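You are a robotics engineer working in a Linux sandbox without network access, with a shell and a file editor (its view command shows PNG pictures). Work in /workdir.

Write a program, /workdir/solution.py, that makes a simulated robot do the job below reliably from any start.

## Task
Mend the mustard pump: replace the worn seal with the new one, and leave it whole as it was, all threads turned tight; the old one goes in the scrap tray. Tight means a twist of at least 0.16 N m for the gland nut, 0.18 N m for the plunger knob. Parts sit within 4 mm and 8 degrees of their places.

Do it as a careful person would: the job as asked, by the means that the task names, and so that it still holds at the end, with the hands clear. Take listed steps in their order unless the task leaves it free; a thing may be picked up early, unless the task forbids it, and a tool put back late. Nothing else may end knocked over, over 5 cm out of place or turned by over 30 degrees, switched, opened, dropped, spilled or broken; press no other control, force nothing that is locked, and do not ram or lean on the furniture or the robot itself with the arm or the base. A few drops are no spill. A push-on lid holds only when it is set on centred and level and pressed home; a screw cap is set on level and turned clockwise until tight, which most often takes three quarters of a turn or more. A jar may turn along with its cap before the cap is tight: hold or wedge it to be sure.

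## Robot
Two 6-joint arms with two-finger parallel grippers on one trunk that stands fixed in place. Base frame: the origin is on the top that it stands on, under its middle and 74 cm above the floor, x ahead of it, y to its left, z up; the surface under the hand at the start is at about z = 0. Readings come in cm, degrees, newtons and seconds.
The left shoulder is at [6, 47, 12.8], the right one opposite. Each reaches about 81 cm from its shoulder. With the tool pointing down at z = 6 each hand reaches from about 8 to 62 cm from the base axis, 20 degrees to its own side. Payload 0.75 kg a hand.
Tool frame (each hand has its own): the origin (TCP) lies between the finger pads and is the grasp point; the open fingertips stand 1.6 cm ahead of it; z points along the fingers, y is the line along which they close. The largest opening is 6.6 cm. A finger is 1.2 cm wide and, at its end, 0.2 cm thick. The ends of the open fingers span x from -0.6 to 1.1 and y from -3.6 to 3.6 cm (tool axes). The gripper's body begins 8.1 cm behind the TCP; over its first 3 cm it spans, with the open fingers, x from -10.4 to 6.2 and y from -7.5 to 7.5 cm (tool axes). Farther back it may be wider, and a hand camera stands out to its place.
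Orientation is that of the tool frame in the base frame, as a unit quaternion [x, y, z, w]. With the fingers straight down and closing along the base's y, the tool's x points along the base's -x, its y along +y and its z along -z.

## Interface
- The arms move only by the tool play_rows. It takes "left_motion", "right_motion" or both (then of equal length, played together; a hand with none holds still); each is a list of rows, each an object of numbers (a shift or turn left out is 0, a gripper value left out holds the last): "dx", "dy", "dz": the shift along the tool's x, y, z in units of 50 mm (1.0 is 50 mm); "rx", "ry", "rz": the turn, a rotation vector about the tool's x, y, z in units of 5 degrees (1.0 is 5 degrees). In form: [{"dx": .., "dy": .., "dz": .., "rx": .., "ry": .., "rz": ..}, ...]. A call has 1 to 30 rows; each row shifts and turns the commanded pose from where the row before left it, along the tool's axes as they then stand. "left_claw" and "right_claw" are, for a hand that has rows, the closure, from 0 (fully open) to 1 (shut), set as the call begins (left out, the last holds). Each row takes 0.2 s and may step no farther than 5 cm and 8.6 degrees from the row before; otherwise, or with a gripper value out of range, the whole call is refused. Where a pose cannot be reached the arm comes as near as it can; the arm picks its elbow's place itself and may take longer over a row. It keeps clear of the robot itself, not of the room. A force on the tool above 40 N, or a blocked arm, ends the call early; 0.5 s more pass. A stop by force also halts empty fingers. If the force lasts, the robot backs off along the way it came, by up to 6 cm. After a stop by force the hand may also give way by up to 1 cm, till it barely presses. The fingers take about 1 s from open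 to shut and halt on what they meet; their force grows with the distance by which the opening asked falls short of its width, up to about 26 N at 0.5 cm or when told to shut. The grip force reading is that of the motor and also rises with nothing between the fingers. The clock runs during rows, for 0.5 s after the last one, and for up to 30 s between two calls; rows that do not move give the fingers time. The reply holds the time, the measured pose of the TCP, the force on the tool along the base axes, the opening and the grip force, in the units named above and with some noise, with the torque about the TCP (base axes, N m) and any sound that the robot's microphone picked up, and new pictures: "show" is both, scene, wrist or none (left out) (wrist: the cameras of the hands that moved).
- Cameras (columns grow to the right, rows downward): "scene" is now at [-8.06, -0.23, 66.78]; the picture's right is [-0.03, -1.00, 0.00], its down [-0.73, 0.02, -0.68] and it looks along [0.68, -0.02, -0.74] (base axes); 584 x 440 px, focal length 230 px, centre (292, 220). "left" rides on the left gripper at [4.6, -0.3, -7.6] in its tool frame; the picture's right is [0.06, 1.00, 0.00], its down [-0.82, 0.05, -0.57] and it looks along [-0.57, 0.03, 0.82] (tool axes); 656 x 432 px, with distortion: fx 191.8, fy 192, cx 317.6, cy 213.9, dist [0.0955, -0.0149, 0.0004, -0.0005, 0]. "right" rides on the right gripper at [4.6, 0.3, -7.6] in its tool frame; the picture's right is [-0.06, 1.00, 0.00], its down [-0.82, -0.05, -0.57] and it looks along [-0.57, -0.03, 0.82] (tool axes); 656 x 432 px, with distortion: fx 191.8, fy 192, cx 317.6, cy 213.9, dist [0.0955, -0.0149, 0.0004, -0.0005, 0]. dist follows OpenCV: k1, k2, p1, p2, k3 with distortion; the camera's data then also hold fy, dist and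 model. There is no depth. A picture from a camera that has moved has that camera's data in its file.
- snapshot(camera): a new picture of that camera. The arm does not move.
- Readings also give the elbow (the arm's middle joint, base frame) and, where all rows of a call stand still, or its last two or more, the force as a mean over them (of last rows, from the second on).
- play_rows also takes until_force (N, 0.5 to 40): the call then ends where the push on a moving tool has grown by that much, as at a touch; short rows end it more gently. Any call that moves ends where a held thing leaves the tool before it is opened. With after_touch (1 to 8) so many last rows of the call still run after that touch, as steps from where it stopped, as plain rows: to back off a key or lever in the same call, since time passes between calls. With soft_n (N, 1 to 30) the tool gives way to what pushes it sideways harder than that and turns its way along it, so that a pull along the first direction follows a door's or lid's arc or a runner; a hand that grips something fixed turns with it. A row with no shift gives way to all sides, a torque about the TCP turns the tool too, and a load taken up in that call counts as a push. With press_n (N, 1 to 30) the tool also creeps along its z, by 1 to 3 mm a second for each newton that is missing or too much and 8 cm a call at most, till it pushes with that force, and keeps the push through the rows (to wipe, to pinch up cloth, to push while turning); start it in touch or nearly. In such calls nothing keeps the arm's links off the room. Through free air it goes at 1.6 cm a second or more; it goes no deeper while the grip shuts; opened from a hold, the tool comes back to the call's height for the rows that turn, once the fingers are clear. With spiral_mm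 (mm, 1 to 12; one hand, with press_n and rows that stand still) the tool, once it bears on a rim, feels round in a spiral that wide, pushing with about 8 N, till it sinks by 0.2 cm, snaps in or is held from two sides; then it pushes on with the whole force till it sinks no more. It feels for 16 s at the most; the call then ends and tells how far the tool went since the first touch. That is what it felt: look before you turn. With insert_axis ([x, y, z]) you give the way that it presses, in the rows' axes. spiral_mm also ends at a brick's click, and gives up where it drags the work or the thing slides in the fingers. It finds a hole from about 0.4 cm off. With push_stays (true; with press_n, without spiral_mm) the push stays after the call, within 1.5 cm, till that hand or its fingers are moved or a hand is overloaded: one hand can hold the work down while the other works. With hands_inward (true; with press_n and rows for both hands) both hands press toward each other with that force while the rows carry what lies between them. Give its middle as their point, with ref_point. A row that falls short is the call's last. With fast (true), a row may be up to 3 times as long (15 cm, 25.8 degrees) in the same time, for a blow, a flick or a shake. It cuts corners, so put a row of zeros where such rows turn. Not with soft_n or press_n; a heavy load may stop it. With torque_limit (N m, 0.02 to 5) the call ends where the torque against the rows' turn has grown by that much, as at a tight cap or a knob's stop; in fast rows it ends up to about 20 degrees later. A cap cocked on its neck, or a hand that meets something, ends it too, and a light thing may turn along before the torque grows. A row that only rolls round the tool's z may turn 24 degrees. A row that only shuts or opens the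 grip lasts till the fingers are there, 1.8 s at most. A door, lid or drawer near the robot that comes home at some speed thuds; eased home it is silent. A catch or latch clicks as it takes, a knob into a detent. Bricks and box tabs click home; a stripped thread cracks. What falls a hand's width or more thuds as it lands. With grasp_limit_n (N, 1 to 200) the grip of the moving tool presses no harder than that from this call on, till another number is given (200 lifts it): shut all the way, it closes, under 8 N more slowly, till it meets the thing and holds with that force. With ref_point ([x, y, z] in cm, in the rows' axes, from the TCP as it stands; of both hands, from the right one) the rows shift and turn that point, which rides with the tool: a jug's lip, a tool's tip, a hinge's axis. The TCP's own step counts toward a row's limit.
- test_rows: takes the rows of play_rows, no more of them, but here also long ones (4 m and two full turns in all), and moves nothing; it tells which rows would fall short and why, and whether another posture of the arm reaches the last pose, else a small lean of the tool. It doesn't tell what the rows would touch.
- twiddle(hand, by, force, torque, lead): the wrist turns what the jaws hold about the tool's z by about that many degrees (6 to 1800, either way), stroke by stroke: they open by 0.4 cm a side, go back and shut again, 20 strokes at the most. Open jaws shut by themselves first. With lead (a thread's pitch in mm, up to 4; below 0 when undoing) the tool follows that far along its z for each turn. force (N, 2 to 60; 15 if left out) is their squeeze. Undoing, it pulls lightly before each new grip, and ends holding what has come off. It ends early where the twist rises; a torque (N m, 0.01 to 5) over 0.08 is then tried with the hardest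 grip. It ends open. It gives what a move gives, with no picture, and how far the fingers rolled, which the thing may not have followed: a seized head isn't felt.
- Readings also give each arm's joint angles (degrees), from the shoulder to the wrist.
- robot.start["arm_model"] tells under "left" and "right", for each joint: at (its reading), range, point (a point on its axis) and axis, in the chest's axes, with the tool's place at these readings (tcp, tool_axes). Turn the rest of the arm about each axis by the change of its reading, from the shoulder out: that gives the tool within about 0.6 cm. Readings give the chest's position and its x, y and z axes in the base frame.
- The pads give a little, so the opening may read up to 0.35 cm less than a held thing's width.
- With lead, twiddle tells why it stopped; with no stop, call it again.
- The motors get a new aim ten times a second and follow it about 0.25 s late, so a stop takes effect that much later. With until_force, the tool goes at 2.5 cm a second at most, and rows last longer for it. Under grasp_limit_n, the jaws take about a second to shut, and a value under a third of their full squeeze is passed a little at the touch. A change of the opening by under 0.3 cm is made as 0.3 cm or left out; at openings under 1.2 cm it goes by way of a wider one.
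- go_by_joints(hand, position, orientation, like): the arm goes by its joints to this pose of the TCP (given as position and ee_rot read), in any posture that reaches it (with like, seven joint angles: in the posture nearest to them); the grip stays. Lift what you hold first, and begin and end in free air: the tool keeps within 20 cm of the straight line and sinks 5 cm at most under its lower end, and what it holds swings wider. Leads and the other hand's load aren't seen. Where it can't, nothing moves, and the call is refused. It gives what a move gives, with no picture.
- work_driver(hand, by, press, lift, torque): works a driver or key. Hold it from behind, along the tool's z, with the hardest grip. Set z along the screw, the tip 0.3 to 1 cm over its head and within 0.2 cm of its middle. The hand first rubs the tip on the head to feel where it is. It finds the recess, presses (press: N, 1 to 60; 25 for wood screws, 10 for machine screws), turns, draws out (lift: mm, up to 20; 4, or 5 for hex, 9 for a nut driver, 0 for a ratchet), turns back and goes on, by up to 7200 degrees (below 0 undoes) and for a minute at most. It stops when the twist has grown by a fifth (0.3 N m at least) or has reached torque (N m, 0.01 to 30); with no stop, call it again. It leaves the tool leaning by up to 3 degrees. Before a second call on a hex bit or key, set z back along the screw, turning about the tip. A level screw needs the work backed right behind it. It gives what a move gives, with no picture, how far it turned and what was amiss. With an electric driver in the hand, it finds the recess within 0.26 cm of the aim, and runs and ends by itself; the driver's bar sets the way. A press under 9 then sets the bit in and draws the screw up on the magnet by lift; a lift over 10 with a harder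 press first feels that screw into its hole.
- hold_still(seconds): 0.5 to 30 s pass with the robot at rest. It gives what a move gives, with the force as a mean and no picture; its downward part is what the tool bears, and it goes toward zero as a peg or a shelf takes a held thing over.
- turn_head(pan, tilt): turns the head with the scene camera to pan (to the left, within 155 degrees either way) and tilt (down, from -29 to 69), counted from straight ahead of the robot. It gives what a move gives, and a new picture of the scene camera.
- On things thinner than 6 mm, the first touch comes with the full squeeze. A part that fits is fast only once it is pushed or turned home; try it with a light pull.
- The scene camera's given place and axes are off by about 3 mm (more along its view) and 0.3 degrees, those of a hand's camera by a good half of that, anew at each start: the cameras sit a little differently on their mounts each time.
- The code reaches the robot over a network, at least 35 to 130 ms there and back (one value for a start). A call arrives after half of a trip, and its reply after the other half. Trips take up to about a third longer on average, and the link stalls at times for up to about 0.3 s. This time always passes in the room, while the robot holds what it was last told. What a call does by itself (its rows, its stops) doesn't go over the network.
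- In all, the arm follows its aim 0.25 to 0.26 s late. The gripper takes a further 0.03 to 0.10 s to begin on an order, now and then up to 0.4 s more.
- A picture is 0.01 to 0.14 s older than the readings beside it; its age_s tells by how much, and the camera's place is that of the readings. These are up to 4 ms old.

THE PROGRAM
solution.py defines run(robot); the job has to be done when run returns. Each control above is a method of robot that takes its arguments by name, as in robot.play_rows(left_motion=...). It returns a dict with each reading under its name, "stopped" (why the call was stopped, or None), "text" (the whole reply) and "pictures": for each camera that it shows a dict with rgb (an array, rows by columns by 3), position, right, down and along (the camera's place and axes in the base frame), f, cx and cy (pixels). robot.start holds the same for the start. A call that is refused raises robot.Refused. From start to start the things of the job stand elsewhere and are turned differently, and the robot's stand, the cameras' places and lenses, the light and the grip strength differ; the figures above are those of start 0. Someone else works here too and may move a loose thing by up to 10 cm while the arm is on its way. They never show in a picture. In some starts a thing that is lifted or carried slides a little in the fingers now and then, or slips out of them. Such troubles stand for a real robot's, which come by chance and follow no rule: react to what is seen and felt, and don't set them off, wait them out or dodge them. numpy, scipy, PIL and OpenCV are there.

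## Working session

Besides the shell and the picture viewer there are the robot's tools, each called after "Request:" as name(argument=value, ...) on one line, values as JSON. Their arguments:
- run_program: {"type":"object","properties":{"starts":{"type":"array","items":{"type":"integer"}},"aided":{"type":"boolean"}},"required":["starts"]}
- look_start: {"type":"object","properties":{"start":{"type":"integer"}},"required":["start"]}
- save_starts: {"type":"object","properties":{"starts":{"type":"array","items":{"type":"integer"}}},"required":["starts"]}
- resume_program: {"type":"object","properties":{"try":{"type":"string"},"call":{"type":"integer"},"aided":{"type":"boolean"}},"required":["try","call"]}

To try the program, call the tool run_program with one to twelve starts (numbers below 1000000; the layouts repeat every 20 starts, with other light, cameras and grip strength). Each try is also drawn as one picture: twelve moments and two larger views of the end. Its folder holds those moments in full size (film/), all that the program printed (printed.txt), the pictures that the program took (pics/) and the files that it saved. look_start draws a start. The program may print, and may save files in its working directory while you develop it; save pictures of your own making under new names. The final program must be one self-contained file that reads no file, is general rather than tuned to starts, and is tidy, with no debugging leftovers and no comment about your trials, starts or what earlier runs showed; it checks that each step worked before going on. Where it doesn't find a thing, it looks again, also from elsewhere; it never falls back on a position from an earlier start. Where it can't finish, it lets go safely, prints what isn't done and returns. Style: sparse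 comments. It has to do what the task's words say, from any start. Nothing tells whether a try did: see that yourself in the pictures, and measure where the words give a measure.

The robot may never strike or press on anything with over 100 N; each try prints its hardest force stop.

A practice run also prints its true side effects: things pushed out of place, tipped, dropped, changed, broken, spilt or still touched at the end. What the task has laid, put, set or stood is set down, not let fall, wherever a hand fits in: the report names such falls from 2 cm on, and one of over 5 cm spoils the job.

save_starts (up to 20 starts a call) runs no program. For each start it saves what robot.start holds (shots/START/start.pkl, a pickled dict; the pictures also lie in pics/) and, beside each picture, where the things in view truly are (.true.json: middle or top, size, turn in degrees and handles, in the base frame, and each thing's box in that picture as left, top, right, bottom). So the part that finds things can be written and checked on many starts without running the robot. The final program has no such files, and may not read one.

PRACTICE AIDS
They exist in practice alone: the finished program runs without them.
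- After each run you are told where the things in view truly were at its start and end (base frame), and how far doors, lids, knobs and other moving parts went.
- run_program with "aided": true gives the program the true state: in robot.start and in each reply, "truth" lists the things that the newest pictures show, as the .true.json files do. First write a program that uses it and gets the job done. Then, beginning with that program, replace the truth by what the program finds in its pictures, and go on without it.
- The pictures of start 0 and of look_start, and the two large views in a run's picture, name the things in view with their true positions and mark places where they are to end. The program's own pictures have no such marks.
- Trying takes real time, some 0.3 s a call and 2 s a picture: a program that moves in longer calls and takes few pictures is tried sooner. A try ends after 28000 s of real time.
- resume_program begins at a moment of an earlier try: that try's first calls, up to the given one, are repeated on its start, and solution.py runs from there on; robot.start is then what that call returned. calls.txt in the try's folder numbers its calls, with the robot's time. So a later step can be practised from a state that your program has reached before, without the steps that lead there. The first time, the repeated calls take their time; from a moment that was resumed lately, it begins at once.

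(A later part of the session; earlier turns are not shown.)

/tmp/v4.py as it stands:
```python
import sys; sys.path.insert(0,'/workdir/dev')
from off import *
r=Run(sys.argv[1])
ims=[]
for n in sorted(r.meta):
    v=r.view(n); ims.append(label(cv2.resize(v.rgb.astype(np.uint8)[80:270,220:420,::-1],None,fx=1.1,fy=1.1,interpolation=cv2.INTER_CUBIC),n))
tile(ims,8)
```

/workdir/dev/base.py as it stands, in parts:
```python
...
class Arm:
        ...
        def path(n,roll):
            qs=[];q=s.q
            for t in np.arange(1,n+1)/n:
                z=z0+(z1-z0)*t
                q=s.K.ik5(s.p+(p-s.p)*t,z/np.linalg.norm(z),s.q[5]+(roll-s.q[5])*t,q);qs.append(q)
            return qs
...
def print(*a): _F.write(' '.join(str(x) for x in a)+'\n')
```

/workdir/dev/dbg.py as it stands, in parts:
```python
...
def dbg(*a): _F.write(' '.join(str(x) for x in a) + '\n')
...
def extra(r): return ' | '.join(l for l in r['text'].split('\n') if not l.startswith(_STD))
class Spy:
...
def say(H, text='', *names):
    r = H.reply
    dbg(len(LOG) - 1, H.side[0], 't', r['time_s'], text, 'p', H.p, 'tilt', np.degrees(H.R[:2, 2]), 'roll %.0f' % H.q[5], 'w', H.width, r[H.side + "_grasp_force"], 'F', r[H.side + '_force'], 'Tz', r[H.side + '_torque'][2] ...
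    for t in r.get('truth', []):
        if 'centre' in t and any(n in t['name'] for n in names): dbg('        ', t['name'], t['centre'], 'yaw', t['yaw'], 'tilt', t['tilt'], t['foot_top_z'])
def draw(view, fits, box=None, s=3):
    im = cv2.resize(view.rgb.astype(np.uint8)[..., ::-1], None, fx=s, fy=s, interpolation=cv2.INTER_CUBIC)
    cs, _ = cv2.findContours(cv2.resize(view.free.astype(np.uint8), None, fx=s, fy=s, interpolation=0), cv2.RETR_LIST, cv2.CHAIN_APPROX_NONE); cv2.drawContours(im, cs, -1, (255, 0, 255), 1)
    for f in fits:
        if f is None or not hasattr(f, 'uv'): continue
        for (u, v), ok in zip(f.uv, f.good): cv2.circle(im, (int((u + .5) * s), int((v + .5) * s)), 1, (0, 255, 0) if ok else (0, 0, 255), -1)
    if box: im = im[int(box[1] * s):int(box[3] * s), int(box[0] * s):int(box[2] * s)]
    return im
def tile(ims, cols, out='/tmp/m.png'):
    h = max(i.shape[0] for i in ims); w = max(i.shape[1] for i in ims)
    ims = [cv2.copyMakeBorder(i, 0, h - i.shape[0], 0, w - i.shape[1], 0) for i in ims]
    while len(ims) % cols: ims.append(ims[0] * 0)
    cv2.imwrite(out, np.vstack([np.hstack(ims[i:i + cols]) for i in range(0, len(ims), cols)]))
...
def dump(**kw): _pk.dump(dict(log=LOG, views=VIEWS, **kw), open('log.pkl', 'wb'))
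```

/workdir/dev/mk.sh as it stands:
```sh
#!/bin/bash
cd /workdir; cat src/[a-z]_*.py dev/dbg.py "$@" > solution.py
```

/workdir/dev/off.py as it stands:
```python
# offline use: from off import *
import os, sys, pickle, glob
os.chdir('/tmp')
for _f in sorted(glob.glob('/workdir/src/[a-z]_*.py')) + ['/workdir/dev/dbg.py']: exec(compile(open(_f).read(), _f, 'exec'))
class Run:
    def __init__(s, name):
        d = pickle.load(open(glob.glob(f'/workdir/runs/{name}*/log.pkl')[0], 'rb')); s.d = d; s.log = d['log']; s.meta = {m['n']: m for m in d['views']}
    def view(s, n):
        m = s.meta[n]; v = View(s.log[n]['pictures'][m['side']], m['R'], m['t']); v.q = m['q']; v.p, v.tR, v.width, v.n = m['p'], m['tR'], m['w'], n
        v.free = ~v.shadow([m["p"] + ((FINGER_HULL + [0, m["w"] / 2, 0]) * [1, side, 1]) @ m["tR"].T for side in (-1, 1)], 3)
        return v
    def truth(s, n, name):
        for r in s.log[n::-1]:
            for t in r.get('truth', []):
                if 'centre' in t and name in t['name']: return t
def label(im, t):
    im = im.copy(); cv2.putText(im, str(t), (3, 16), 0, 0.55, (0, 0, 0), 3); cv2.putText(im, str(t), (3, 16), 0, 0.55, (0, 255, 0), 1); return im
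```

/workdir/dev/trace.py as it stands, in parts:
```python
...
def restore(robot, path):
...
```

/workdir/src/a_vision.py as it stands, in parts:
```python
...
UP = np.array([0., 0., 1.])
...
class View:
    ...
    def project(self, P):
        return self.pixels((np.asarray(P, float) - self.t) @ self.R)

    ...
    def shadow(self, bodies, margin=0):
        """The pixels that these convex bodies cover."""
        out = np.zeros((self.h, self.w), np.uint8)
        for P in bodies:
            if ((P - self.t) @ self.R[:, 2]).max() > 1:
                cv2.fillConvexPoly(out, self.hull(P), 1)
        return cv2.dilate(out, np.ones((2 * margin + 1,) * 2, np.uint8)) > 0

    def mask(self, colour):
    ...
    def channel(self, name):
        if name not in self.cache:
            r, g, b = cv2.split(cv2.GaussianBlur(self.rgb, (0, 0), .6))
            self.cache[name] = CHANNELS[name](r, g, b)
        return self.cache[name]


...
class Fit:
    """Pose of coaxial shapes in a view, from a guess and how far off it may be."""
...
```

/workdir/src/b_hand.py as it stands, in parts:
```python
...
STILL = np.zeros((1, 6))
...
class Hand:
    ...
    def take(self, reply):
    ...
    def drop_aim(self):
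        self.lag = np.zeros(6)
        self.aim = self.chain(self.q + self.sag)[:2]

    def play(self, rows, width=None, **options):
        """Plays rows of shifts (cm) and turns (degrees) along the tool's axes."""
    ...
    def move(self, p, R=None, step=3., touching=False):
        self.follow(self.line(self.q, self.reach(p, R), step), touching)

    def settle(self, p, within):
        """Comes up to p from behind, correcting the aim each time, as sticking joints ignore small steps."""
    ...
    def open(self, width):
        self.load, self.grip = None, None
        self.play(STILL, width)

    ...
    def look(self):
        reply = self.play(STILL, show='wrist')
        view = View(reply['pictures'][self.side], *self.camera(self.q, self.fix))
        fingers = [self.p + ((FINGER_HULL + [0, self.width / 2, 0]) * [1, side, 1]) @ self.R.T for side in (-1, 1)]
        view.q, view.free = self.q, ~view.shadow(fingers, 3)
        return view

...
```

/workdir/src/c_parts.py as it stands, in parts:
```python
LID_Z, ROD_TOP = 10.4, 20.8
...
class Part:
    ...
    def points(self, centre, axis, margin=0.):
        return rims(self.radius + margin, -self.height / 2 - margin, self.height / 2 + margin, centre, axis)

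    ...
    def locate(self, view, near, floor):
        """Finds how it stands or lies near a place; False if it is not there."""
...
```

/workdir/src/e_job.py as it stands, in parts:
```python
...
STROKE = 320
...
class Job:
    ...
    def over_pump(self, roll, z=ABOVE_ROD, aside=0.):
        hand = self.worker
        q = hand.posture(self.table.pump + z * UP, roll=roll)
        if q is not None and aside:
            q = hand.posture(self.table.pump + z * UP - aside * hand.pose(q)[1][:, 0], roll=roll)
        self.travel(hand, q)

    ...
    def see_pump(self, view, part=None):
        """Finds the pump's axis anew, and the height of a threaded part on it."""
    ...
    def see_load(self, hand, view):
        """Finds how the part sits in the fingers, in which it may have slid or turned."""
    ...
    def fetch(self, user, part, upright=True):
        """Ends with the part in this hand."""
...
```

View /tmp/m.png

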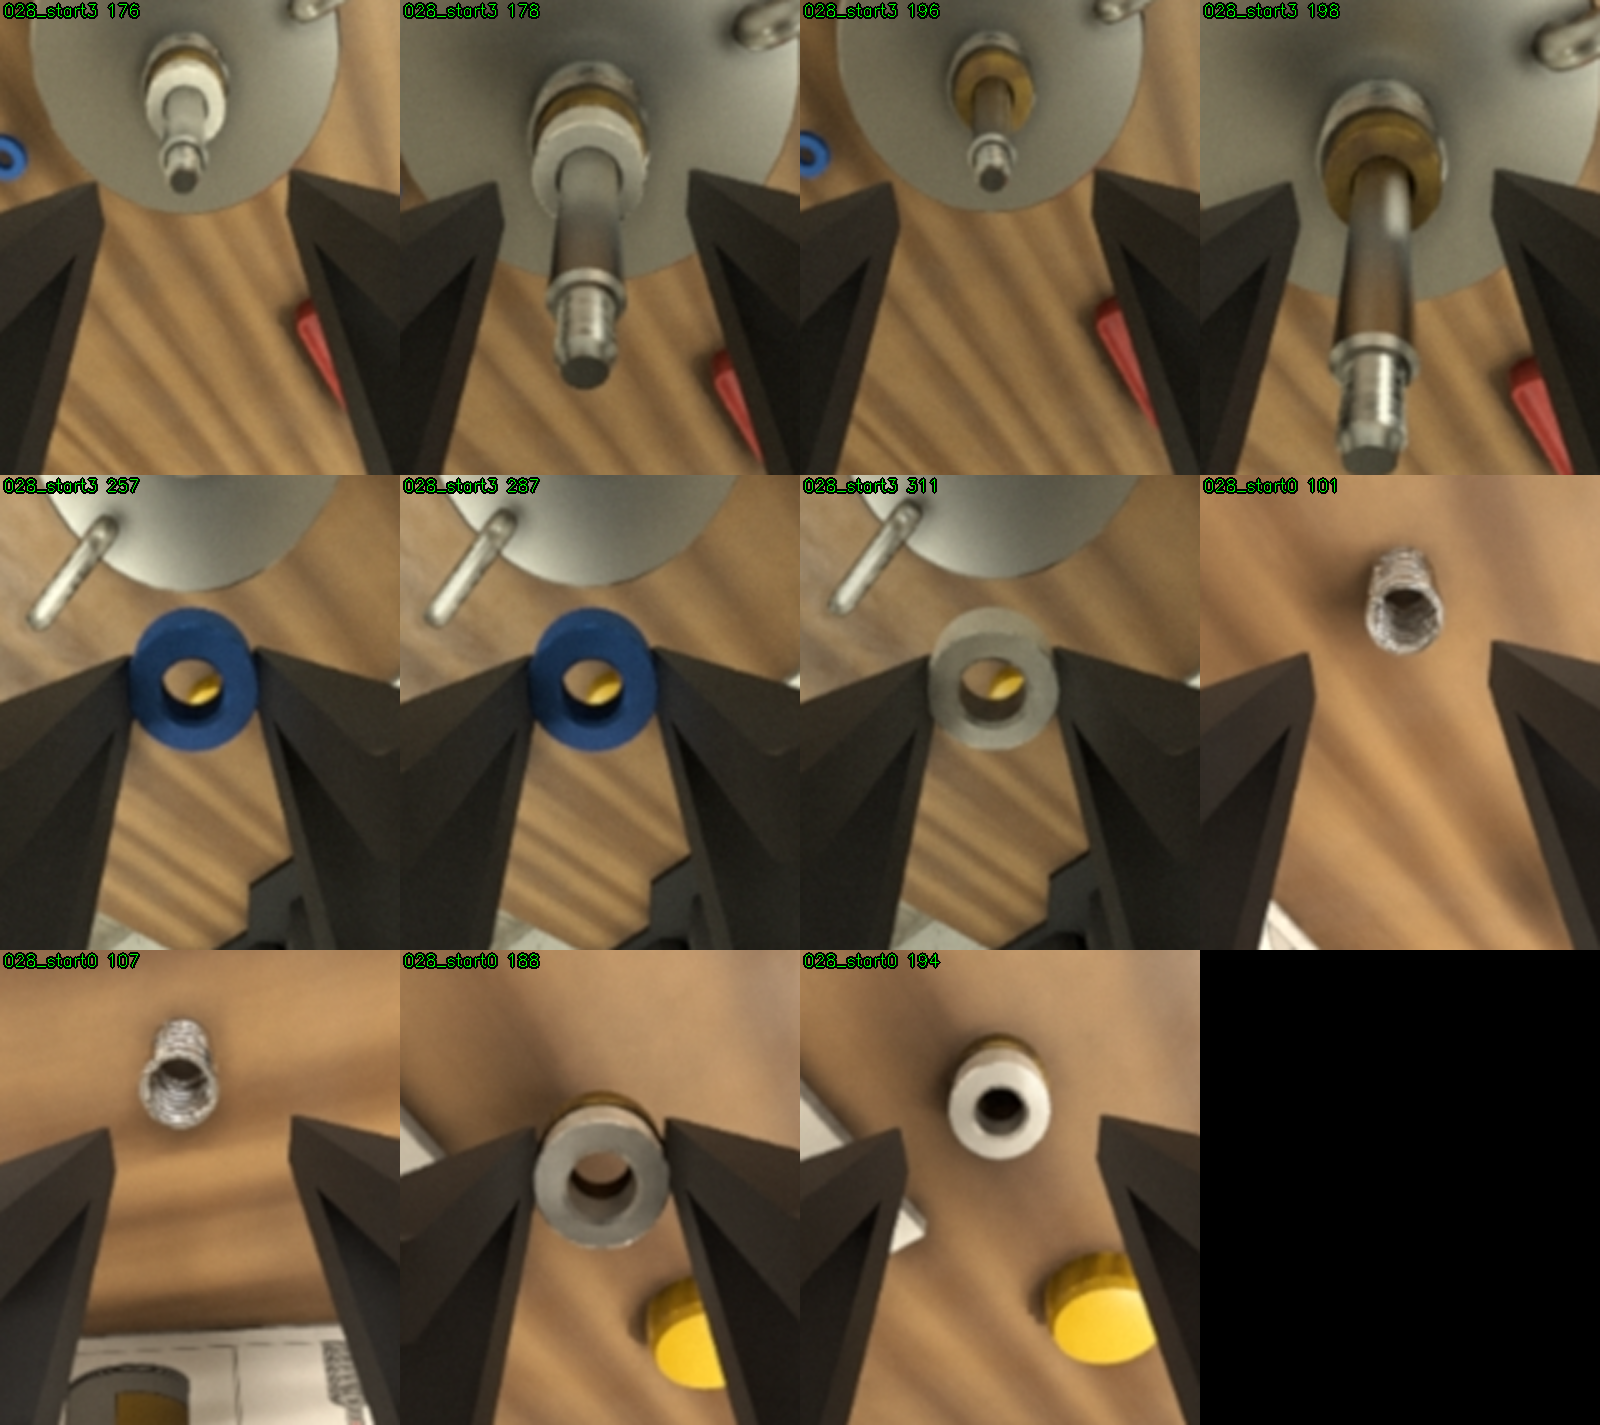

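```bash
cd /workdir && cat > /tmp/c2.py <<'E'
import sys; sys.path.insert(0,'/workdir/dev')
from off import *
for name in sys.argv[1:]:
    r=Run(name); cp=pickle.load(open(sorted(glob.glob(f'/workdir/runs/{name}*/cp_1.pkl'))[0],'rb'))
    class Rb: start=r.log[0]
    J=Job(Rb)
    import re
    for l in open(glob.glob(f'/workdir/runs/{name}*/dbg.txt')[0]):
        m=re.match(r' *(\d+) t\d+ close_on\((\[.*?\]).*, (\d+)\)',l)
        if m:
            n=int(m.group(1))
            H=max(J.hands,key=lambda h:abs(r.log[n][h.side+'_grip_width']-r.log[n-1][h.side+'_grip_width'])); H.fix=cp['hands'][H.side=='right']['fix']
            H.take(r.log[n-1]); p0,q0=H.p,H.q; H.take(r.log[n]); p1,q1=H.p,H.q
            print(name,n,m.group(2),m.group(3),'z %.2f'%p0[2],'dp',p1-p0,'dq',q1-q0,H.width)
    del r
E
python3 /tmp/c2.py 028_start0 028_start3
```

```text
028_start0 26 [29.6  -3.24 20.28] 200 z 21.22 dp [ 0.13 -0.01 -0.06] dq [-0.14 -0.03  0.18  0.01 -0.3  -0.19] 4.03
028_start0 32 [29.65 -3.31 20.31] 200 z 21.27 dp [-0.03 -0.01  0.11] dq [ 0.03  0.06 -0.31  0.01  0.31  0.31] 4.1
028_start0 39 [29.64 -3.28 20.44] 200 z 21.40 dp [-0.06  0.    0.01] dq [-0.05 -0.07  0.1   0.27 -0.03  0.1 ] 3.98
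028_start0 45 [29.63 -3.32 20.54] 200 z 21.51 dp [-0.03  0.01 -0.  ] dq [ 0.04  0.    0.   -0.01  0.01  0.09] 4.08
028_start0 52 [29.65 -3.31 20.66] 200 z 21.65 dp [-0.   -0.01  0.  ] dq [-0.11 -0.07  0.12  0.29 -0.09 -0.01] 4.08
028_start0 58 [29.63 -3.32 20.76] 200 z 21.72 dp [ 0.04 -0.   -0.01] dq [-0.09 -0.01  0.03  0.13 -0.07  0.13] 3.98
028_start0 65 [29.65 -3.31 20.89] 200 z 21.95 dp [-0.02  0.01  0.01] dq [-0.   -0.08  0.11  0.08 -0.1   0.08] 4.08
028_start0 71 [29.6  -3.33 20.95] 200 z 21.83 dp [0.04 0.01 0.01] dq [-0.05 -0.12  0.2   0.03 -0.28 -0.01] 4.08
028_start0 92 [29.57 -3.29 17.25] 10 z 17.88 dp [-0.04 -0.06  0.04] dq [-0.02 -0.47  0.69  0.08 -0.55  0.02] 2.1
028_start0 114 [29.62 -3.32 13.32] 200 z 13.83 dp [ 0.05 -0.   -0.03] dq [-0.09  0.06 -0.04  0.1  -0.02 -0.1 ] 4.2
028_start0 121 [29.63 -3.29 13.53] 200 z 14.12 dp [-0.03  0.   -0.05] dq [-0.   -0.    0.11  0.09 -0.08 -0.  ] 4.3
028_start0 127 [29.63 -3.31 13.71] 200 z 14.16 dp [-0.1   0.02  0.  ] dq [ 0.11 -0.   -0.    0.01  0.09  0.41] 4.17
028_start0 137 [29.63 -3.32 13.9 ] 200 z 14.58 dp [ 0.02  0.01 -0.15] dq [-0.06  0.18 -0.    0.11 -0.03 -0.01] 4.28
028_start0 144 [29.64 -3.32 14.06] 200 z 14.71 dp [-0.08  0.04 -0.18] dq [0.05 0.2  0.01 0.13 0.01 0.09] 4.28
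028_start0 151 [29.63 -3.34 14.23] 200 z 14.81 dp [ 0.05  0.01 -0.16] dq [-0.05  0.18  0.01  0.   -0.08  0.02] 4.15
028_start0 160 [29.63 -3.33 14.4 ] 200 z 15.07 dp [ 0.05 -0.06 -0.13] dq [-0.13  0.09  0.1   0.13 -0.   -0.01] 4.28
028_start0 166 [29.64 -3.33 14.54] 200 z 15.07 dp [-0.11  0.06  0.02] dq [ 0.06  0.01 -0.05  0.2   0.05 -0.01] 4.25
028_start0 185 [29.64 -3.3  14.3 ] 10 z 15.36 dp [ 0.04  0.   -0.29] dq [ 0.01  0.37 -0.06 -0.12  0.06  0.18] 2.65
028_start3 25 [23.9  -7.75 20.27] 200 z 21.00 dp [-0.03  0.01 -0.01] dq [-0.01 -0.18  0.27  0.11 -0.33  0.09] 4.03
028_start3 33 [23.92 -7.77 20.35] 200 z 21.16 dp [ 0.06 -0.01 -0.02] dq [-0.07 -0.31  0.47 -0.01 -0.63  0.21] 4.09
028_start3 41 [23.92 -7.76 20.47] 200 z 21.40 dp [ 0.03 -0.01  0.  ] dq [-0.04  0.   -0.    0.01 -0.01  0.02] 3.97
028_start3 47 [23.9  -7.76 20.58] 200 z 21.44 dp [-0.06  0.03 -0.01] dq [ 0.07 -0.01  0.03  0.05 -0.03  0.3 ] 4.06
028_start3 55 [23.92 -7.78 20.67] 200 z 21.60 dp [-0.03  0.    0.01] dq [-0.1  -0.36  0.5   0.29 -0.6   0.02] 4.06
028_start3 61 [23.91 -7.75 20.79] 200 z 21.57 dp [ 0.04 -0.    0.01] dq [-0.03  0.02 -0.06 -0.04  0.02 -0.01] 3.97
028_start3 67 [23.92 -7.78 20.9 ] 200 z 21.61 dp [-0.03  0.    0.  ] dq [ 0.03  0.02 -0.03  0.01  0.06  0.09] 4.09
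028_start3 76 [23.9  -7.75 21.  ] 200 z 21.90 dp [ 0.04 -0.03  0.02] dq [-0.13 -0.31  0.4   0.15 -0.48 -0.12] 4.03
028_start3 97 [23.94 -7.75 17.25] 10 z 17.89 dp [-0.12  0.04 -0.26] dq [0.02 0.32 0.02 0.29 0.1  0.  ] 2.11
028_start3 116 [23.94 -7.78 13.35] 200 z 14.08 dp [-0.01 -0.02 -0.07] dq [ 0.    0.01  0.12 -0.   -0.1  -0.21] 4.25
028_start3 122 [23.96 -7.76 13.56] 200 z 14.18 dp [-0.09  0.03  0.  ] dq [ 0.09 -0.01  0.01  0.09  0.01  0.32] 4.25
028_start3 128 [23.96 -7.77 13.76] 200 z 14.36 dp [-0.01  0.02  0.  ] dq [ 0.01  0.03 -0.05  0.01  0.03  0.31] 4.15
028_start3 135 [23.96 -7.76 13.92] 200 z 14.54 dp [ 0.02 -0.02 -0.08] dq [-0.06  0.04  0.09  0.05 -0.08 -0.01] 4.28
028_start3 141 [23.94 -7.75 14.09] 200 z 14.60 dp [-0.02 -0.01  0.  ] dq [ 0.02  0.01 -0.02  0.01  0.07  0.  ] 4.25
028_start3 147 [23.95 -7.76 14.29] 200 z 14.79 dp [-0.   -0.01 -0.  ] dq [ 0.   -0.02  0.04 -0.   -0.03  0.  ] 4.15
028_start3 154 [23.97 -7.75 14.45] 200 z 15.19 dp [-0.07  0.01 -0.04] dq [0.04 0.02 0.04 0.13 0.02 0.1 ] 4.28
028_start3 160 [23.95 -7.74 14.59] 200 z 15.22 dp [-0.02  0.   -0.  ] dq [ 0.02 -0.01  0.01  0.01  0.01  0.  ] 4.19
028_start3 184 [23.94 -7.72 14.3 ] 10 z 15.73 dp [ 0.04  0.01 -0.15] dq [-0.11  0.2  -0.02  0.16 -0.03 -0.11] 2.42
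028_start3 212 [23.99 -7.73 13.2 ] 10 z 14.85 dp [-0.04 -0.01 -0.23] dq [-0.04  0.28  0.03  0.18  0.05  0.02] 2.57
028_start3 233 [16.78  4.75  0.42] 10 z 1.69 dp [-0.12 -0.1   0.01] dq [ 0.17 -0.03  0.04  0.05 -0.25  0.17] 2.51
028_start3 253 [37.77 -7.04  0.64] 10 z 2.10 dp [-0.   -0.05  0.  ] dq [-0.07  0.02 -0.04  0.11  0.17 -0.1 ] 2.57
028_start3 284 [ 29.49 -33.88   0.47] 10 z 1.84 dp [ 0.19  0.03 -0.03] dq [-0.13  0.13 -0.09 -0.02 -0.41 -0.2 ] 2.48
028_start3 308 [ -2.97 -22.12   0.53] 10 z 1.87 dp [-0.05 -0.18 -0.19] dq [ 0.15  0.37  0.06  0.16  0.1  -0.  ] 2.45
028_start3 331 [  4.36 -17.03   1.9 ] 20 z 2.46 dp [ 0.01 -0.01 -0.08] dq [ 0.    0.04  0.15 -0.02 -0.31  0.11] 4.31
028_start3 348 [23.94 -7.77 14.59] 12 z 15.14 dp [-0.06  0.04 -0.19] dq [ 0.01  0.23  0.04  0.18 -0.05 -0.02] 4.34
028_start3 355 [23.97 -7.75 14.47] 12 z 15.00 dp [-0.02  0.   -0.12] dq [-0.01  0.18 -0.04  0.1   0.09 -0.01] 4.22
028_start3 361 [23.97 -7.77 14.26] 12 z 14.74 dp [-0.01 -0.01  0.02] dq [-0.   -0.   -0.03  0.03  0.07 -0.19] 4.31
028_start3 372 [23.98 -7.74 14.09] 12 z 14.73 dp [-0.13  0.06 -0.11] dq [ 0.1   0.13  0.02  0.19  0.   -0.31] 4.34
028_start3 378 [23.96 -7.77 13.91] 12 z 14.42 dp [-0.02  0.04  0.01] dq [ 0.05  0.04 -0.07 -0.01  0.03 -0.02] 4.19
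028_start3 384 [23.95 -7.79 13.71] 12 z 14.23 dp [-0.    0.01  0.  ] dq [ 0.    0.01 -0.01  0.   -0.01  0.  ] 4.34
028_start3 391 [23.98 -7.78 13.55] 12 z 14.16 dp [-0.04 -0.07 -0.15] dq [-0.03  0.18  0.02  0.09  0.22  0.01] 4.31
028_start3 399 [24.15 -8.   13.43] 200 z 14.25 dp [-0.01  0.01 -0.02] dq [ 0.01 -0.01  0.06  0.02 -0.11  0.02] 4.28
028_start3 412 [ 28.23 -24.9    1.93] 10 z 2.75 dp [-0.14  0.03 -0.17] dq [ 0.11  0.25  0.08  0.2  -0.08 -0.21] 2.05
028_start3 435 [ 13.48 -20.65   0.87] 20 z 1.72 dp [-0.08  0.03  0.01] dq [ 0.21 -0.02 -0.02 -0.07  0.01  0.41] 4.12
028_start3 447 [24.08 -8.06 20.96] 12 z 21.96 dp [-0.03 -0.02  0.06] dq [ 0.07 -0.31  0.33 -0.08 -0.37  0.01] 4.12
028_start3 453 [24.1  -8.04 20.89] 12 z 21.76 dp [ 0.01 -0.   -0.  ] dq [-0.01  0.   -0.   -0.   -0.   -0.  ] 4.12
028_start3 459 [24.1  -8.05 20.78] 12 z 21.53 dp [-0.07  0.07  0.01] dq [ 0.13 -0.   -0.01 -0.   -0.1  -0.19] 4.03
028_start3 468 [24.09 -8.05 20.67] 12 z 21.68 dp [ 0.03 -0.05 -0.01] dq [-0.1  -0.25  0.37  0.08 -0.37  0.08] 4.12
028_start3 474 [24.09 -8.02 20.55] 12 z 21.33 dp [-0.06  0.01 -0.01] dq [ 0.08 -0.02  0.05 -0.01 -0.03 -0.  ] 4.09
028_start3 482 [24.09 -8.03 20.45] 12 z 21.23 dp [-0.07 -0.03  0.03] dq [ 0.02 -0.28  0.33  0.09 -0.28  0.11] 4.09
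028_start3 489 [24.1  -8.05 20.33] 12 z 21.45 dp [-0.   -0.02  0.02] dq [-0.   -0.05  0.03 -0.01  0.    0.08] 4.15
028_start3 495 [24.11 -8.03 20.25] 200 z 21.29 dp [-0.01 -0.01 -0.  ] dq [ 0.01 -0.    0.01 -0.    0.02  0.1 ] 4.03
```

```bash
cd /workdir && cat > dev/y5.py <<'E'
def run(robot):
    import traceback
    robot = Spy(robot); job = restore(robot, '/workdir/runs/028_start3/cp_6.pkl')
    hand, table, part = job.worker, job.table, job.seal
    part.force = 200
    try:
        def prepare():
            if not hand.load: job.fetch(hand, part)
            job.over_pump(STROKE / 2 * hand.sign, ROD_TOP + part.hold + 1.5, aside=4.5)
            view = hand.look(); job.see_load(hand, view); job.see_pump(view)
            centre, axis = part.held
            foot = centre + axis * np.sign(axis[2]) * part.height / 2
            at = lambda level: table.pump + level * UP - hand.R @ foot
            hand.move(at(ROD_TOP + 1.2))
            return at
        at = prepare()
        hand.settle(at(ROD_TOP + .5), .07)
        for off in [(0, 0), (.1, 0), (-.1, 0), (0, .1), (0, -.1), (.1, .1), (-.1, -.1), (.1, -.1), (-.1, .1), (.2, 0), (-.2, 0), (0, .2), (0, -.2), (0, 0)]:
            o = np.r_[off, 0]
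            hand.settle(at(19.7) + o, .04)
            e0 = hand.p - at(19.7)
            hand.move(at(18.5) + o, step=.4, touching=True)
            dbg('TRIAL', off, 'start', e0, 'end', hand.p - at(19.3), 'IN' if hand.p[2] < at(18.9)[2] else 'snag', 'w', hand.width)
            v = hand.look(); say(hand, '', 'new')
            hand.move(at(20.3), step=.6, touching=True)
        hand.move(at(ROD_TOP + 1.2))
        for off in [(.22, 0), (-.22, 0), (0, .22), (0, -.22)]:
            at = prepare()
            o = np.r_[off, 0]
            hand.settle(at(ROD_TOP + .5), .07)
            hand.settle(at(19.6) + o, .05)
            r = hand.play(STILL, press_n=5, spiral_mm=3, insert_axis=(hand.aim[1].T @ -UP).tolist())
            hand.drop_aim()
            dbg('SPIRAL', off, 'end', hand.p - at(19.3), extra(r))
            v = hand.look(); say(hand, '', 'new')
            hand.move(at(ROD_TOP + 1.2), step=.8)
    except Exception: print(traceback.format_exc())
    finally: dump()
E
dev/mk.sh dev/trace.py dev/y5.py; grep -n "checkpoint 6" runs/028_start3/dbg.txt; sed -n 240,246p runs/028_start3/calls.txt | cut -c1-150
```

```text
171:== checkpoint 6 call 243
240 456.4 s play_rows
241 457.6 s play_rows
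242 458.3 s play_rows
243 460.6 s play_rows
244 467.3 s play_rows
245 468.3 s turn_head
246 471.6 s play_rows
```

Request:
resume_program(try="028_start3", call=243, aided=true)

```text
start 3: the program ran to its end; ended at 487 s after 11 calls; force stops 0; side effects: none; picture: runs/029_start3/film.png
truly, at the start (base frame, cm): new seal middle [38.2, -7.8, 0.5], turned 36.0 degrees; return spring middle [24.5, -8.0, 17.3], turned -90.0 degrees; gland nut middle [24.5, -8.0, 13.4], turned -90.0 degrees; plunger knob middle [24.5, -8.0, 20.4], turned -90.0 degrees; scrap tray top [21.5, 20.0, 0.4], turned -90.0 degrees; mustard pump middle [22.3, -8.0, 10.4], turned -90.0 degrees; peg board middle [21.5, -32.0, 0.8], turned -90.0 degrees; leaflet middle [52.4, -36.6, 13.3], turned -104.0 degrees
truly, at the end (base frame, cm): new seal middle [38.2, -7.6, 0.5], turned 36.0 degrees; guide bush middle [-3.2, -21.6, 0.6], turned -105.0 degrees; return spring middle [28.5, -25.4, 2.0], turned -154.0 degrees; gland nut middle [4.4, -16.7, 1.9], turned -42.0 degrees; plunger knob middle [13.6, -20.6, 1.1], turned -46.0 degrees; worn seal middle [21.6, 19.4, 0.9], turned 3.0 degrees; scrap tray top [21.6, 19.9, 0.4], turned -90.0 degrees; mustard pump middle [22.3, -8.0, 10.4], turned -90.0 degrees; peg board middle [21.5, -32.0, 0.8], turned -90.0 degrees; scrap tray middle [21.6, 19.9, 1.3], turned -90.0 degrees; leaflet middle [52.4, -36.6, 13.3], turned -104.0 degrees
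Traceback (most recent call last):
  File "solution.py", line 1510, in run
    at = prepare()
  File "solution.py", line 1502, in prepare
    if not hand.load: job.fetch(hand, part)
                      ~~~~~~~~~^^^^^^^^^^^^
  File "solution.py", line 1446, in g
    try: r = f(s, *a, **k)
             ~^^^^^^^^^^^^
  File "solution.py", line 1159, in fetch
    hand = self.pick(user, part)
  File "solution.py", line 1446, in g
    try: r = f(s, *a, **k)
             ~^^^^^^^^^^^^
  File "solution.py", line 1090, in pick
    self.close_on(hand, part, part.centre, part.axis, part.force)
    ~~~~~~~~~~~~~^^^^^^^^^^^^^^^^^^^^^^^^^^^^^^^^^^^^^^^^^^^^^^^^
  File "solution.py", line 1446, in g
    try: r = f(s, *a, **k)
             ~^^^^^^^^^^^^
  File "solution.py", line 1080, in close_on
    raise Trouble(f'the fingers closed to {width} cm, which is not the {part.name}')
<run_path>.Trouble: the fingers closed to 2.08 cm, which is not the new seal
```

```bash
cd /workdir && sed -i 's/part.force = 200/part.force = 200; part.width = 2.35/' dev/y5.py && dev/mk.sh dev/trace.py dev/y5.py
```

```text
(no output)
```

Request:
resume_program(try="028_start3", call=243, aided=true)

```text
start 3: the program ran to its end; ended at 712 s after 149 calls; force stops 0; side effects: pump seal is still touched; picture: runs/030_start3/film.png
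truly, at the start (base frame, cm): new seal middle [38.2, -7.8, 0.5], turned 36.0 degrees; return spring middle [24.5, -8.0, 17.3], turned -90.0 degrees; gland nut middle [24.5, -8.0, 13.4], turned -90.0 degrees; plunger knob middle [24.5, -8.0, 20.4], turned -90.0 degrees; scrap tray top [21.5, 20.0, 0.4], turned -90.0 degrees; mustard pump middle [22.3, -8.0, 10.4], turned -90.0 degrees; peg board middle [21.5, -32.0, 0.8], turned -90.0 degrees; leaflet middle [52.4, -36.6, 13.3], turned -104.0 degrees
truly, at the end (base frame, cm): new seal middle [24.5, -8.1, 13.3], turned -119.0 degrees; guide bush middle [-3.2, -21.6, 0.6], turned -105.0 degrees; return spring middle [28.5, -25.4, 2.0], turned -154.0 degrees; gland nut middle [4.4, -16.7, 1.9], turned -42.0 degrees; plunger knob middle [13.6, -20.6, 1.1], turned -46.0 degrees; worn seal middle [21.6, 19.4, 0.9], turned 3.0 degrees; scrap tray top [21.6, 19.9, 0.4], turned -90.0 degrees; mustard pump middle [22.3, -8.0, 10.4], turned -90.0 degrees; peg board middle [21.5, -32.0, 0.8], turned -90.0 degrees; scrap tray middle [21.6, 19.9, 1.3], turned -90.0 degrees; leaflet middle [52.4, -36.6, 13.3], turned -104.0 degrees
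Traceback (most recent call last):
  File "solution.py", line 1526, in run
    r = hand.play(STILL, press_n=5, spiral_mm=3, insert_axis=(hand.aim[1].T @ -UP).tolist())
  File "solution.py", line 446, in play
    raise Trouble(f'the {self.side} arm was stopped: {reply["stopped"]}')
<run_path>.Trouble: the right arm was stopped: stopped in row 1 (right hand): it sank and bears again, or is held from two sides; the commanded pose is now the measured one
```

```bash
cd /workdir && cut -c1-260 runs/030_start3/dbg.txt | grep -v "touch to"; python3 /tmp/v4.py 030_start3
```

```text
> fetch (right, new seal)
 > pick (right, new seal)
  > find (right, new seal)
   > survey ()
    6 t480 examine(view6) -> True s1.85 [at [37.77 -7.03  0.63] [0. 0. 1.]] T[38.2, -7.8, 0.5]/0/36.0
   6 t480 hover() -> [50.52 39.48 71.67 -2.4  71.3  41.3 ] [at [37.77 -7.03  0.63] [0. 0. 1.]] T[38.2, -7.8, 0.5]/0/36.0
  10 t486 close_on([37.77 -7.03  0.63], [0. 0. 1.], 200) ->  [held [ 0.33 -0.    1.48] -0] T[38.2, -7.7, 0.5]/0/36.0 p [38.08 -6.91  2.11] r 42 w 2.08 Fz 7.3 Tz -0.01
14 t498 see_load(view14) -> 0.68 [held [0.2  0.03 1.58] -0] T[21.5, -11.0, 22.8]/1/-105.0
14 t498 see_pump(view14) -> Fit([23.94 -7.82 -0.05] tilt [-0.  0.] lv [10.4] share [0.93]) [held [0.2  0.03 1.58] -0] T[21.5, -11.0, 22.8]/1/-105.0
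TRIAL (0, 0) start [-0.02  0.01 -0.2 ] end [-0.01 -0.07 -0.22] snag w 2.57
23 r t 510.3  p [23.74 -8.03 21.15] tilt [0.7 0.8] roll -163 w 2.57 32.6 F [4.5, 8.0, 8.6] Tz 0.01
         new seal [24.6, -8.0, 19.8] yaw -105.0 tilt 1 [19.3, 20.3]
TRIAL (0.1, 0) start [0.13 0.01 0.04] end [ 0.06  0.1  -0.07] snag w 2.57
30 r t 519.3  p [23.83 -7.89 21.3 ] tilt [0.32 0.77] roll -163 w 2.57 32.8 F [4.1, 8.7, 8.6] Tz -0.01
         new seal [24.7, -7.8, 19.9] yaw -105.0 tilt 1 [19.4, 20.5]
TRIAL (-0.1, 0) start [-0.1   0.05  0.08] end [-0.04  0.05 -0.16] snag w 2.57
34 r t 523.9  p [23.71 -7.93 21.21] tilt [0.49 0.41] roll -163 w 2.57 32.8 F [5.7, 9.5, 9.3] Tz -0.07
         new seal [24.6, -7.9, 19.8] yaw -105.0 tilt 0 [19.3, 20.4]
TRIAL (0, 0.1) start [ 0.03  0.12 -0.14] end [-0.07  0.12 -0.1 ] snag w 2.57
39 r t 529.7  p [23.69 -7.87 21.27] tilt [0.46 1.03] roll -162 w 2.57 32.9 F [5.6, 9.6, 9.6] Tz 0.04
         new seal [24.5, -7.8, 19.9] yaw -106.0 tilt 1 [19.4, 20.4]
TRIAL (0, -0.1) start [-0.   -0.01  0.04] end [-0.09 -0.14 -0.5 ] IN w 2.57
47 r t 539.8  p [23.67 -8.12 20.87] tilt [0.3  0.63] roll -162 w 2.57 33.4 F [4.1, 10.3, 3.2] Tz -0.01
         new seal [24.5, -8.1, 19.5] yaw -106.0 tilt 1 [19.0, 20.0]
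TRIAL (0.1, 0.1) start [0.07 0.11 0.09] end [ 0.02  0.19 -0.07] snag w 2.57
54 r t 548.9  p [23.78 -7.81 21.31] tilt [0.25 1.06] roll -162 w 2.57 33.2 F [3.5, 8.9, 9.9] Tz -0.01
         new seal [24.6, -7.7, 20.0] yaw -106.0 tilt 1 [19.4, 20.5]
TRIAL (-0.1, -0.1) start [ 0.06 -0.25 -0.11] end [-0.15 -0.12 -0.65] IN w 2.57
62 r t 559.0  p [23.63 -8.08 20.72] tilt [0.01 0.27] roll -161 w 2.57 32.9 F [5.5, 10.1, 4.1] Tz -0.02
         new seal [24.5, -8.0, 19.4] yaw -107.0 tilt 0 [18.9, 19.9]
TRIAL (0.1, -0.1) start [ 0.11 -0.08  0.02] end [-0.04 -0.11 -0.27] snag w 2.57
68 r t 566.6  p [23.72 -8.09 21.1 ] tilt [0.3  0.91] roll -161 w 2.57 33.1 F [3.8, 12.1, 6.7] Tz -0.01
         new seal [24.6, -8.0, 19.8] yaw -112.0 tilt 1 [19.2, 20.3]
TRIAL (-0.1, 0.1) start [-0.12  0.1  -0.02] end [-0.23  0.1  -0.13] snag w 2.57
74 r t 574.0  p [23.54 -7.89 21.25] tilt [0.28 1.12] roll -161 w 2.57 33.0 F [4.3, 9.4, 7.9] Tz -0.01
         new seal [24.4, -7.8, 19.9] yaw -112.0 tilt 1 [19.4, 20.4]
TRIAL (0.2, 0) start [ 0.16 -0.02  0.  ] end [ 0.16  0.02 -0.07] snag w 2.57
81 r t 582.9  p [23.92 -7.95 21.32] tilt [0.56 0.53] roll -161 w 2.57 32.8 F [3.4, 8.2, 8.3] Tz 0.0
         new seal [24.8, -7.9, 20.0] yaw -111.0 tilt 0 [19.4, 20.5]
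TRIAL (-0.2, 0) start [-0.02 -0.11  0.14] end [-0.19 -0.05 -0.68] IN w 2.57
89 r t 593.3  p [23.59 -8.   20.7 ] tilt [0.23 0.11] roll -161 w 2.57 33.1 F [6.5, 12.9, 4.2] Tz -0.01
         new seal [24.4, -8.0, 19.3] yaw -111.0 tilt 0 [18.8, 19.8]
TRIAL (0, 0.2) start [-0.03  0.19  0.05] end [-0.01  0.2  -0.06] snag w 2.57
96 r t 602.3  p [23.75 -7.78 21.33] tilt [0.25 1.02] roll -162 w 2.57 33.2 F [0.0, 0.5, 4.9] Tz -0.02
         new seal [24.6, -7.7, 20.0] yaw -111.0 tilt 1 [19.4, 20.5]
TRIAL (0, -0.2) start [ 0.13 -0.16  0.02] end [ 0.   -0.18 -0.19] snag w 2.57
104 r t 612.5  p [23.76 -8.16 21.18] tilt [0.19 0.97] roll -162 w 2.57 33.1 F [5.1, 11.1, 7.1] Tz 0.01
         new seal [24.6, -8.1, 19.8] yaw -111.0 tilt 1 [19.3, 20.4]
TRIAL (0, 0) start [-0.04  0.04  0.03] end [ 0.03 -0.01 -0.15] snag w 2.57
109 r t 618.8  p [23.77 -8.   21.21] tilt [0.69 1.04] roll -161 w 2.57 33.2 F [4.8, 9.4, 8.4] Tz 0.02
         new seal [24.7, -8.0, 19.9] yaw -111.0 tilt 1 [19.3, 20.4]
113 t623 see_load(view113) -> 1.00 [held [ 0.32 -0.01  1.35] 0] T[21.6, -11.2, 22.9]/0/-111.0
113 t623 see_pump(view113) -> Fit([23.96 -7.82 -0.05] tilt [0.   0.01] lv [10.4] share [0.91]) [held [ 0.32 -0.01  1.35] 0] T[21.6, -11.2, 22.9]/0/-111.0
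   ! 122 play_rows None the right tool went since the first touch: [-0.19, -0.08, -6.6]
SPIRAL (0.22, 0) end [ 0.    0.09 -6.44] the right tool went since the first touch: [-0.19, -0.08, -6.6]
123 r t 655.6  p [23.74 -8.03 14.68] tilt [0.33 1.42] roll -164 w 2.57 33.1 F [-0.6, 0.2, 4.3] Tz 0.0
         new seal [24.6, -8.0, 13.3] yaw -110.0 tilt 3 [12.7, 13.9]
126 t660 see_load(view126) -> 1.00 [held [ 0.31 -0.01  1.32] 0] T[21.7, -10.9, 22.5]/4/-112.0
126 t660 see_pump(view126) -> Fit([23.96 -7.83 -0.05] tilt [ 0. -0.] lv [10.4] share [0.93]) [held [ 0.31 -0.01  1.32] 0] T[21.7, -10.9, 22.5]/4/-112.0
   ! 134 play_rows None the right tool went since the first touch: [0.06, 0.02, -6.62]
SPIRAL (-0.22, 0) end [-0.1   0.05 -6.51] the right tool went since the first touch: [0.06, 0.02, -6.62]
135 r t 682.1  p [23.63 -8.06 14.59] tilt [0.7  1.55] roll -160 w 2.57 32.5 F [1.6, 0.1, 7.6] Tz 0.0
         new seal [24.5, -8.0, 13.3] yaw -114.0 tilt 2 [12.7, 13.8]
138 t687 see_load(view138) -> 1.00 [held [ 0.31 -0.01  1.32] 0] T[21.5, -10.7, 22.5]/3/-119.0
138 t687 see_pump(view138) -> Fit([23.97 -7.82 -0.04] tilt [ 0.   -0.01] lv [10.4] share [0.94]) [held [ 0.31 -0.01  1.32] 0] T[21.5, -10.7, 22.5]/3/-119.0
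   ! 149 play_rows stopped in row 1 (right hand): it sank and bears again, or is held from two sides; the commanded pose is now the measured one the right tool went since the first touch: [-0.1, -0.33, -6.68] | stopped in row 1 (right hand): it sank and bears 
```

View /tmp/m.png

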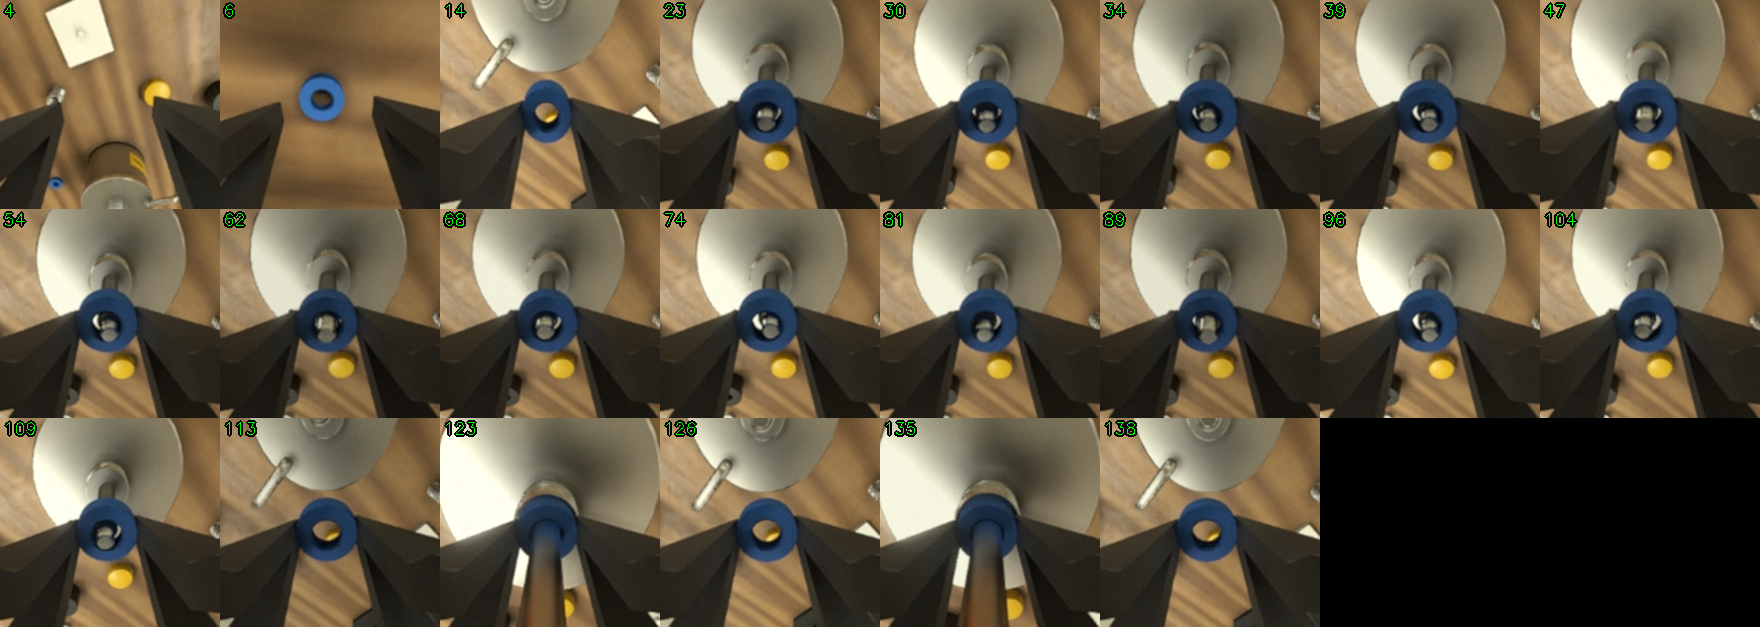

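```bash
cd /workdir && cat > /tmp/s1.py <<'E'
import sys; sys.path.insert(0,'/workdir/dev')
from off import *
class Rb: start=pickle.load(open('/workdir/shots/0/start.pkl','rb'))
J=Job(Rb); p=J.spring
ims=[]
for run,ns in (('028_start0',(101,107)),('028_start3',(106,408)),('027',(3,19,132))):
    r=Run(run)
    for n in ns:
        v=r.view(n); t=r.truth(n,'spring'); c=np.array(t['centre'])
        p.axis=UP; p.centre=None
        ok=p.locate(v,c,0); print(run,n,ok,p.score,p.centre,c,p.axis)
        cc=p.centre if ok else c; ax=p.axis if ok else UP
        f=Fit(v,[p.shape],cc-ax*p.height/2,ax,shift=np.array([.6,.6,.1]),tilt=.5,search=12)
        patch=v.mask('coil'); body=v.shadow([p.points(f.at(1.95),f.axis)])
        u,w=v.project(cc).astype(int); box=(u-35,w-40,u+35,w+40)
        sl=np.s_[box[1]:box[3],box[0]:box[2]]
        print('   share',f.share,f.count,'overlap',(body&patch)[sl].sum()/(body|patch)[sl].sum())
        ims.append(draw(v,[f],box,4))
        ch=v.channel('coil')[sl]; ims.append(cv2.resize(cv2.applyColorMap(np.clip((ch-ch.min())*30,0,255).astype(np.uint8),cv2.COLORMAP_JET),None,fx=4,fy=4,interpolation=0))
        ims.append(cv2.resize(np.dstack([patch[sl]*255,body[sl]*120,body[sl]*0]).astype(np.uint8),None,fx=4,fy=4,interpolation=0))
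    del r
tile(ims,6)
E
python3 /tmp/s1.py
```

```text
028_start0 101 False 0.0 None [ 37.7 -21.8   2. ] [0. 0. 1.]
   share [0.95] [42] overlap 0.14917127071823205
028_start0 107 True 1.100909090909091 [ 37.63 -22.08   1.9 ] [ 37.7 -21.8   2. ] [0. 0. 1.]
   share [0.77] [34] overlap 0.26118721461187216
028_start3 106 True 1.2273131313131314 [ 28.45 -24.95   1.9 ] [ 28.5 -25.4   2. ] [0. 0. 1.]
   share [0.77] [34] overlap 0.32107623318385653
028_start3 408 True 1.1686322686322685 [ 28.23 -24.9    1.93] [ 28.5 -25.4   2. ] [0. 0. 1.]
   share [0.77] [34] overlap 0.3507664562669071
027 3 True 1.7455770644449888 [15.9  13.02  2.06] [15.8 13.9  2. ] [0. 0. 1.]
   share [0.86] [38] overlap 0.878494623655914
027 19 True 1.3366883355369472 [19.49 13.92  0.98] [19.9 14.1  1.1] [ 0.99 -0.14 -0.  ]
   share [0.65] [30] overlap 0.7317615658362989
027 132 True 1.4253118959761026 [19.79 14.01  0.99] [19.9 14.1  1.1] [-0.99  0.16  0.  ]
   share [0.63] [24] overlap 0.7478134110787172
```

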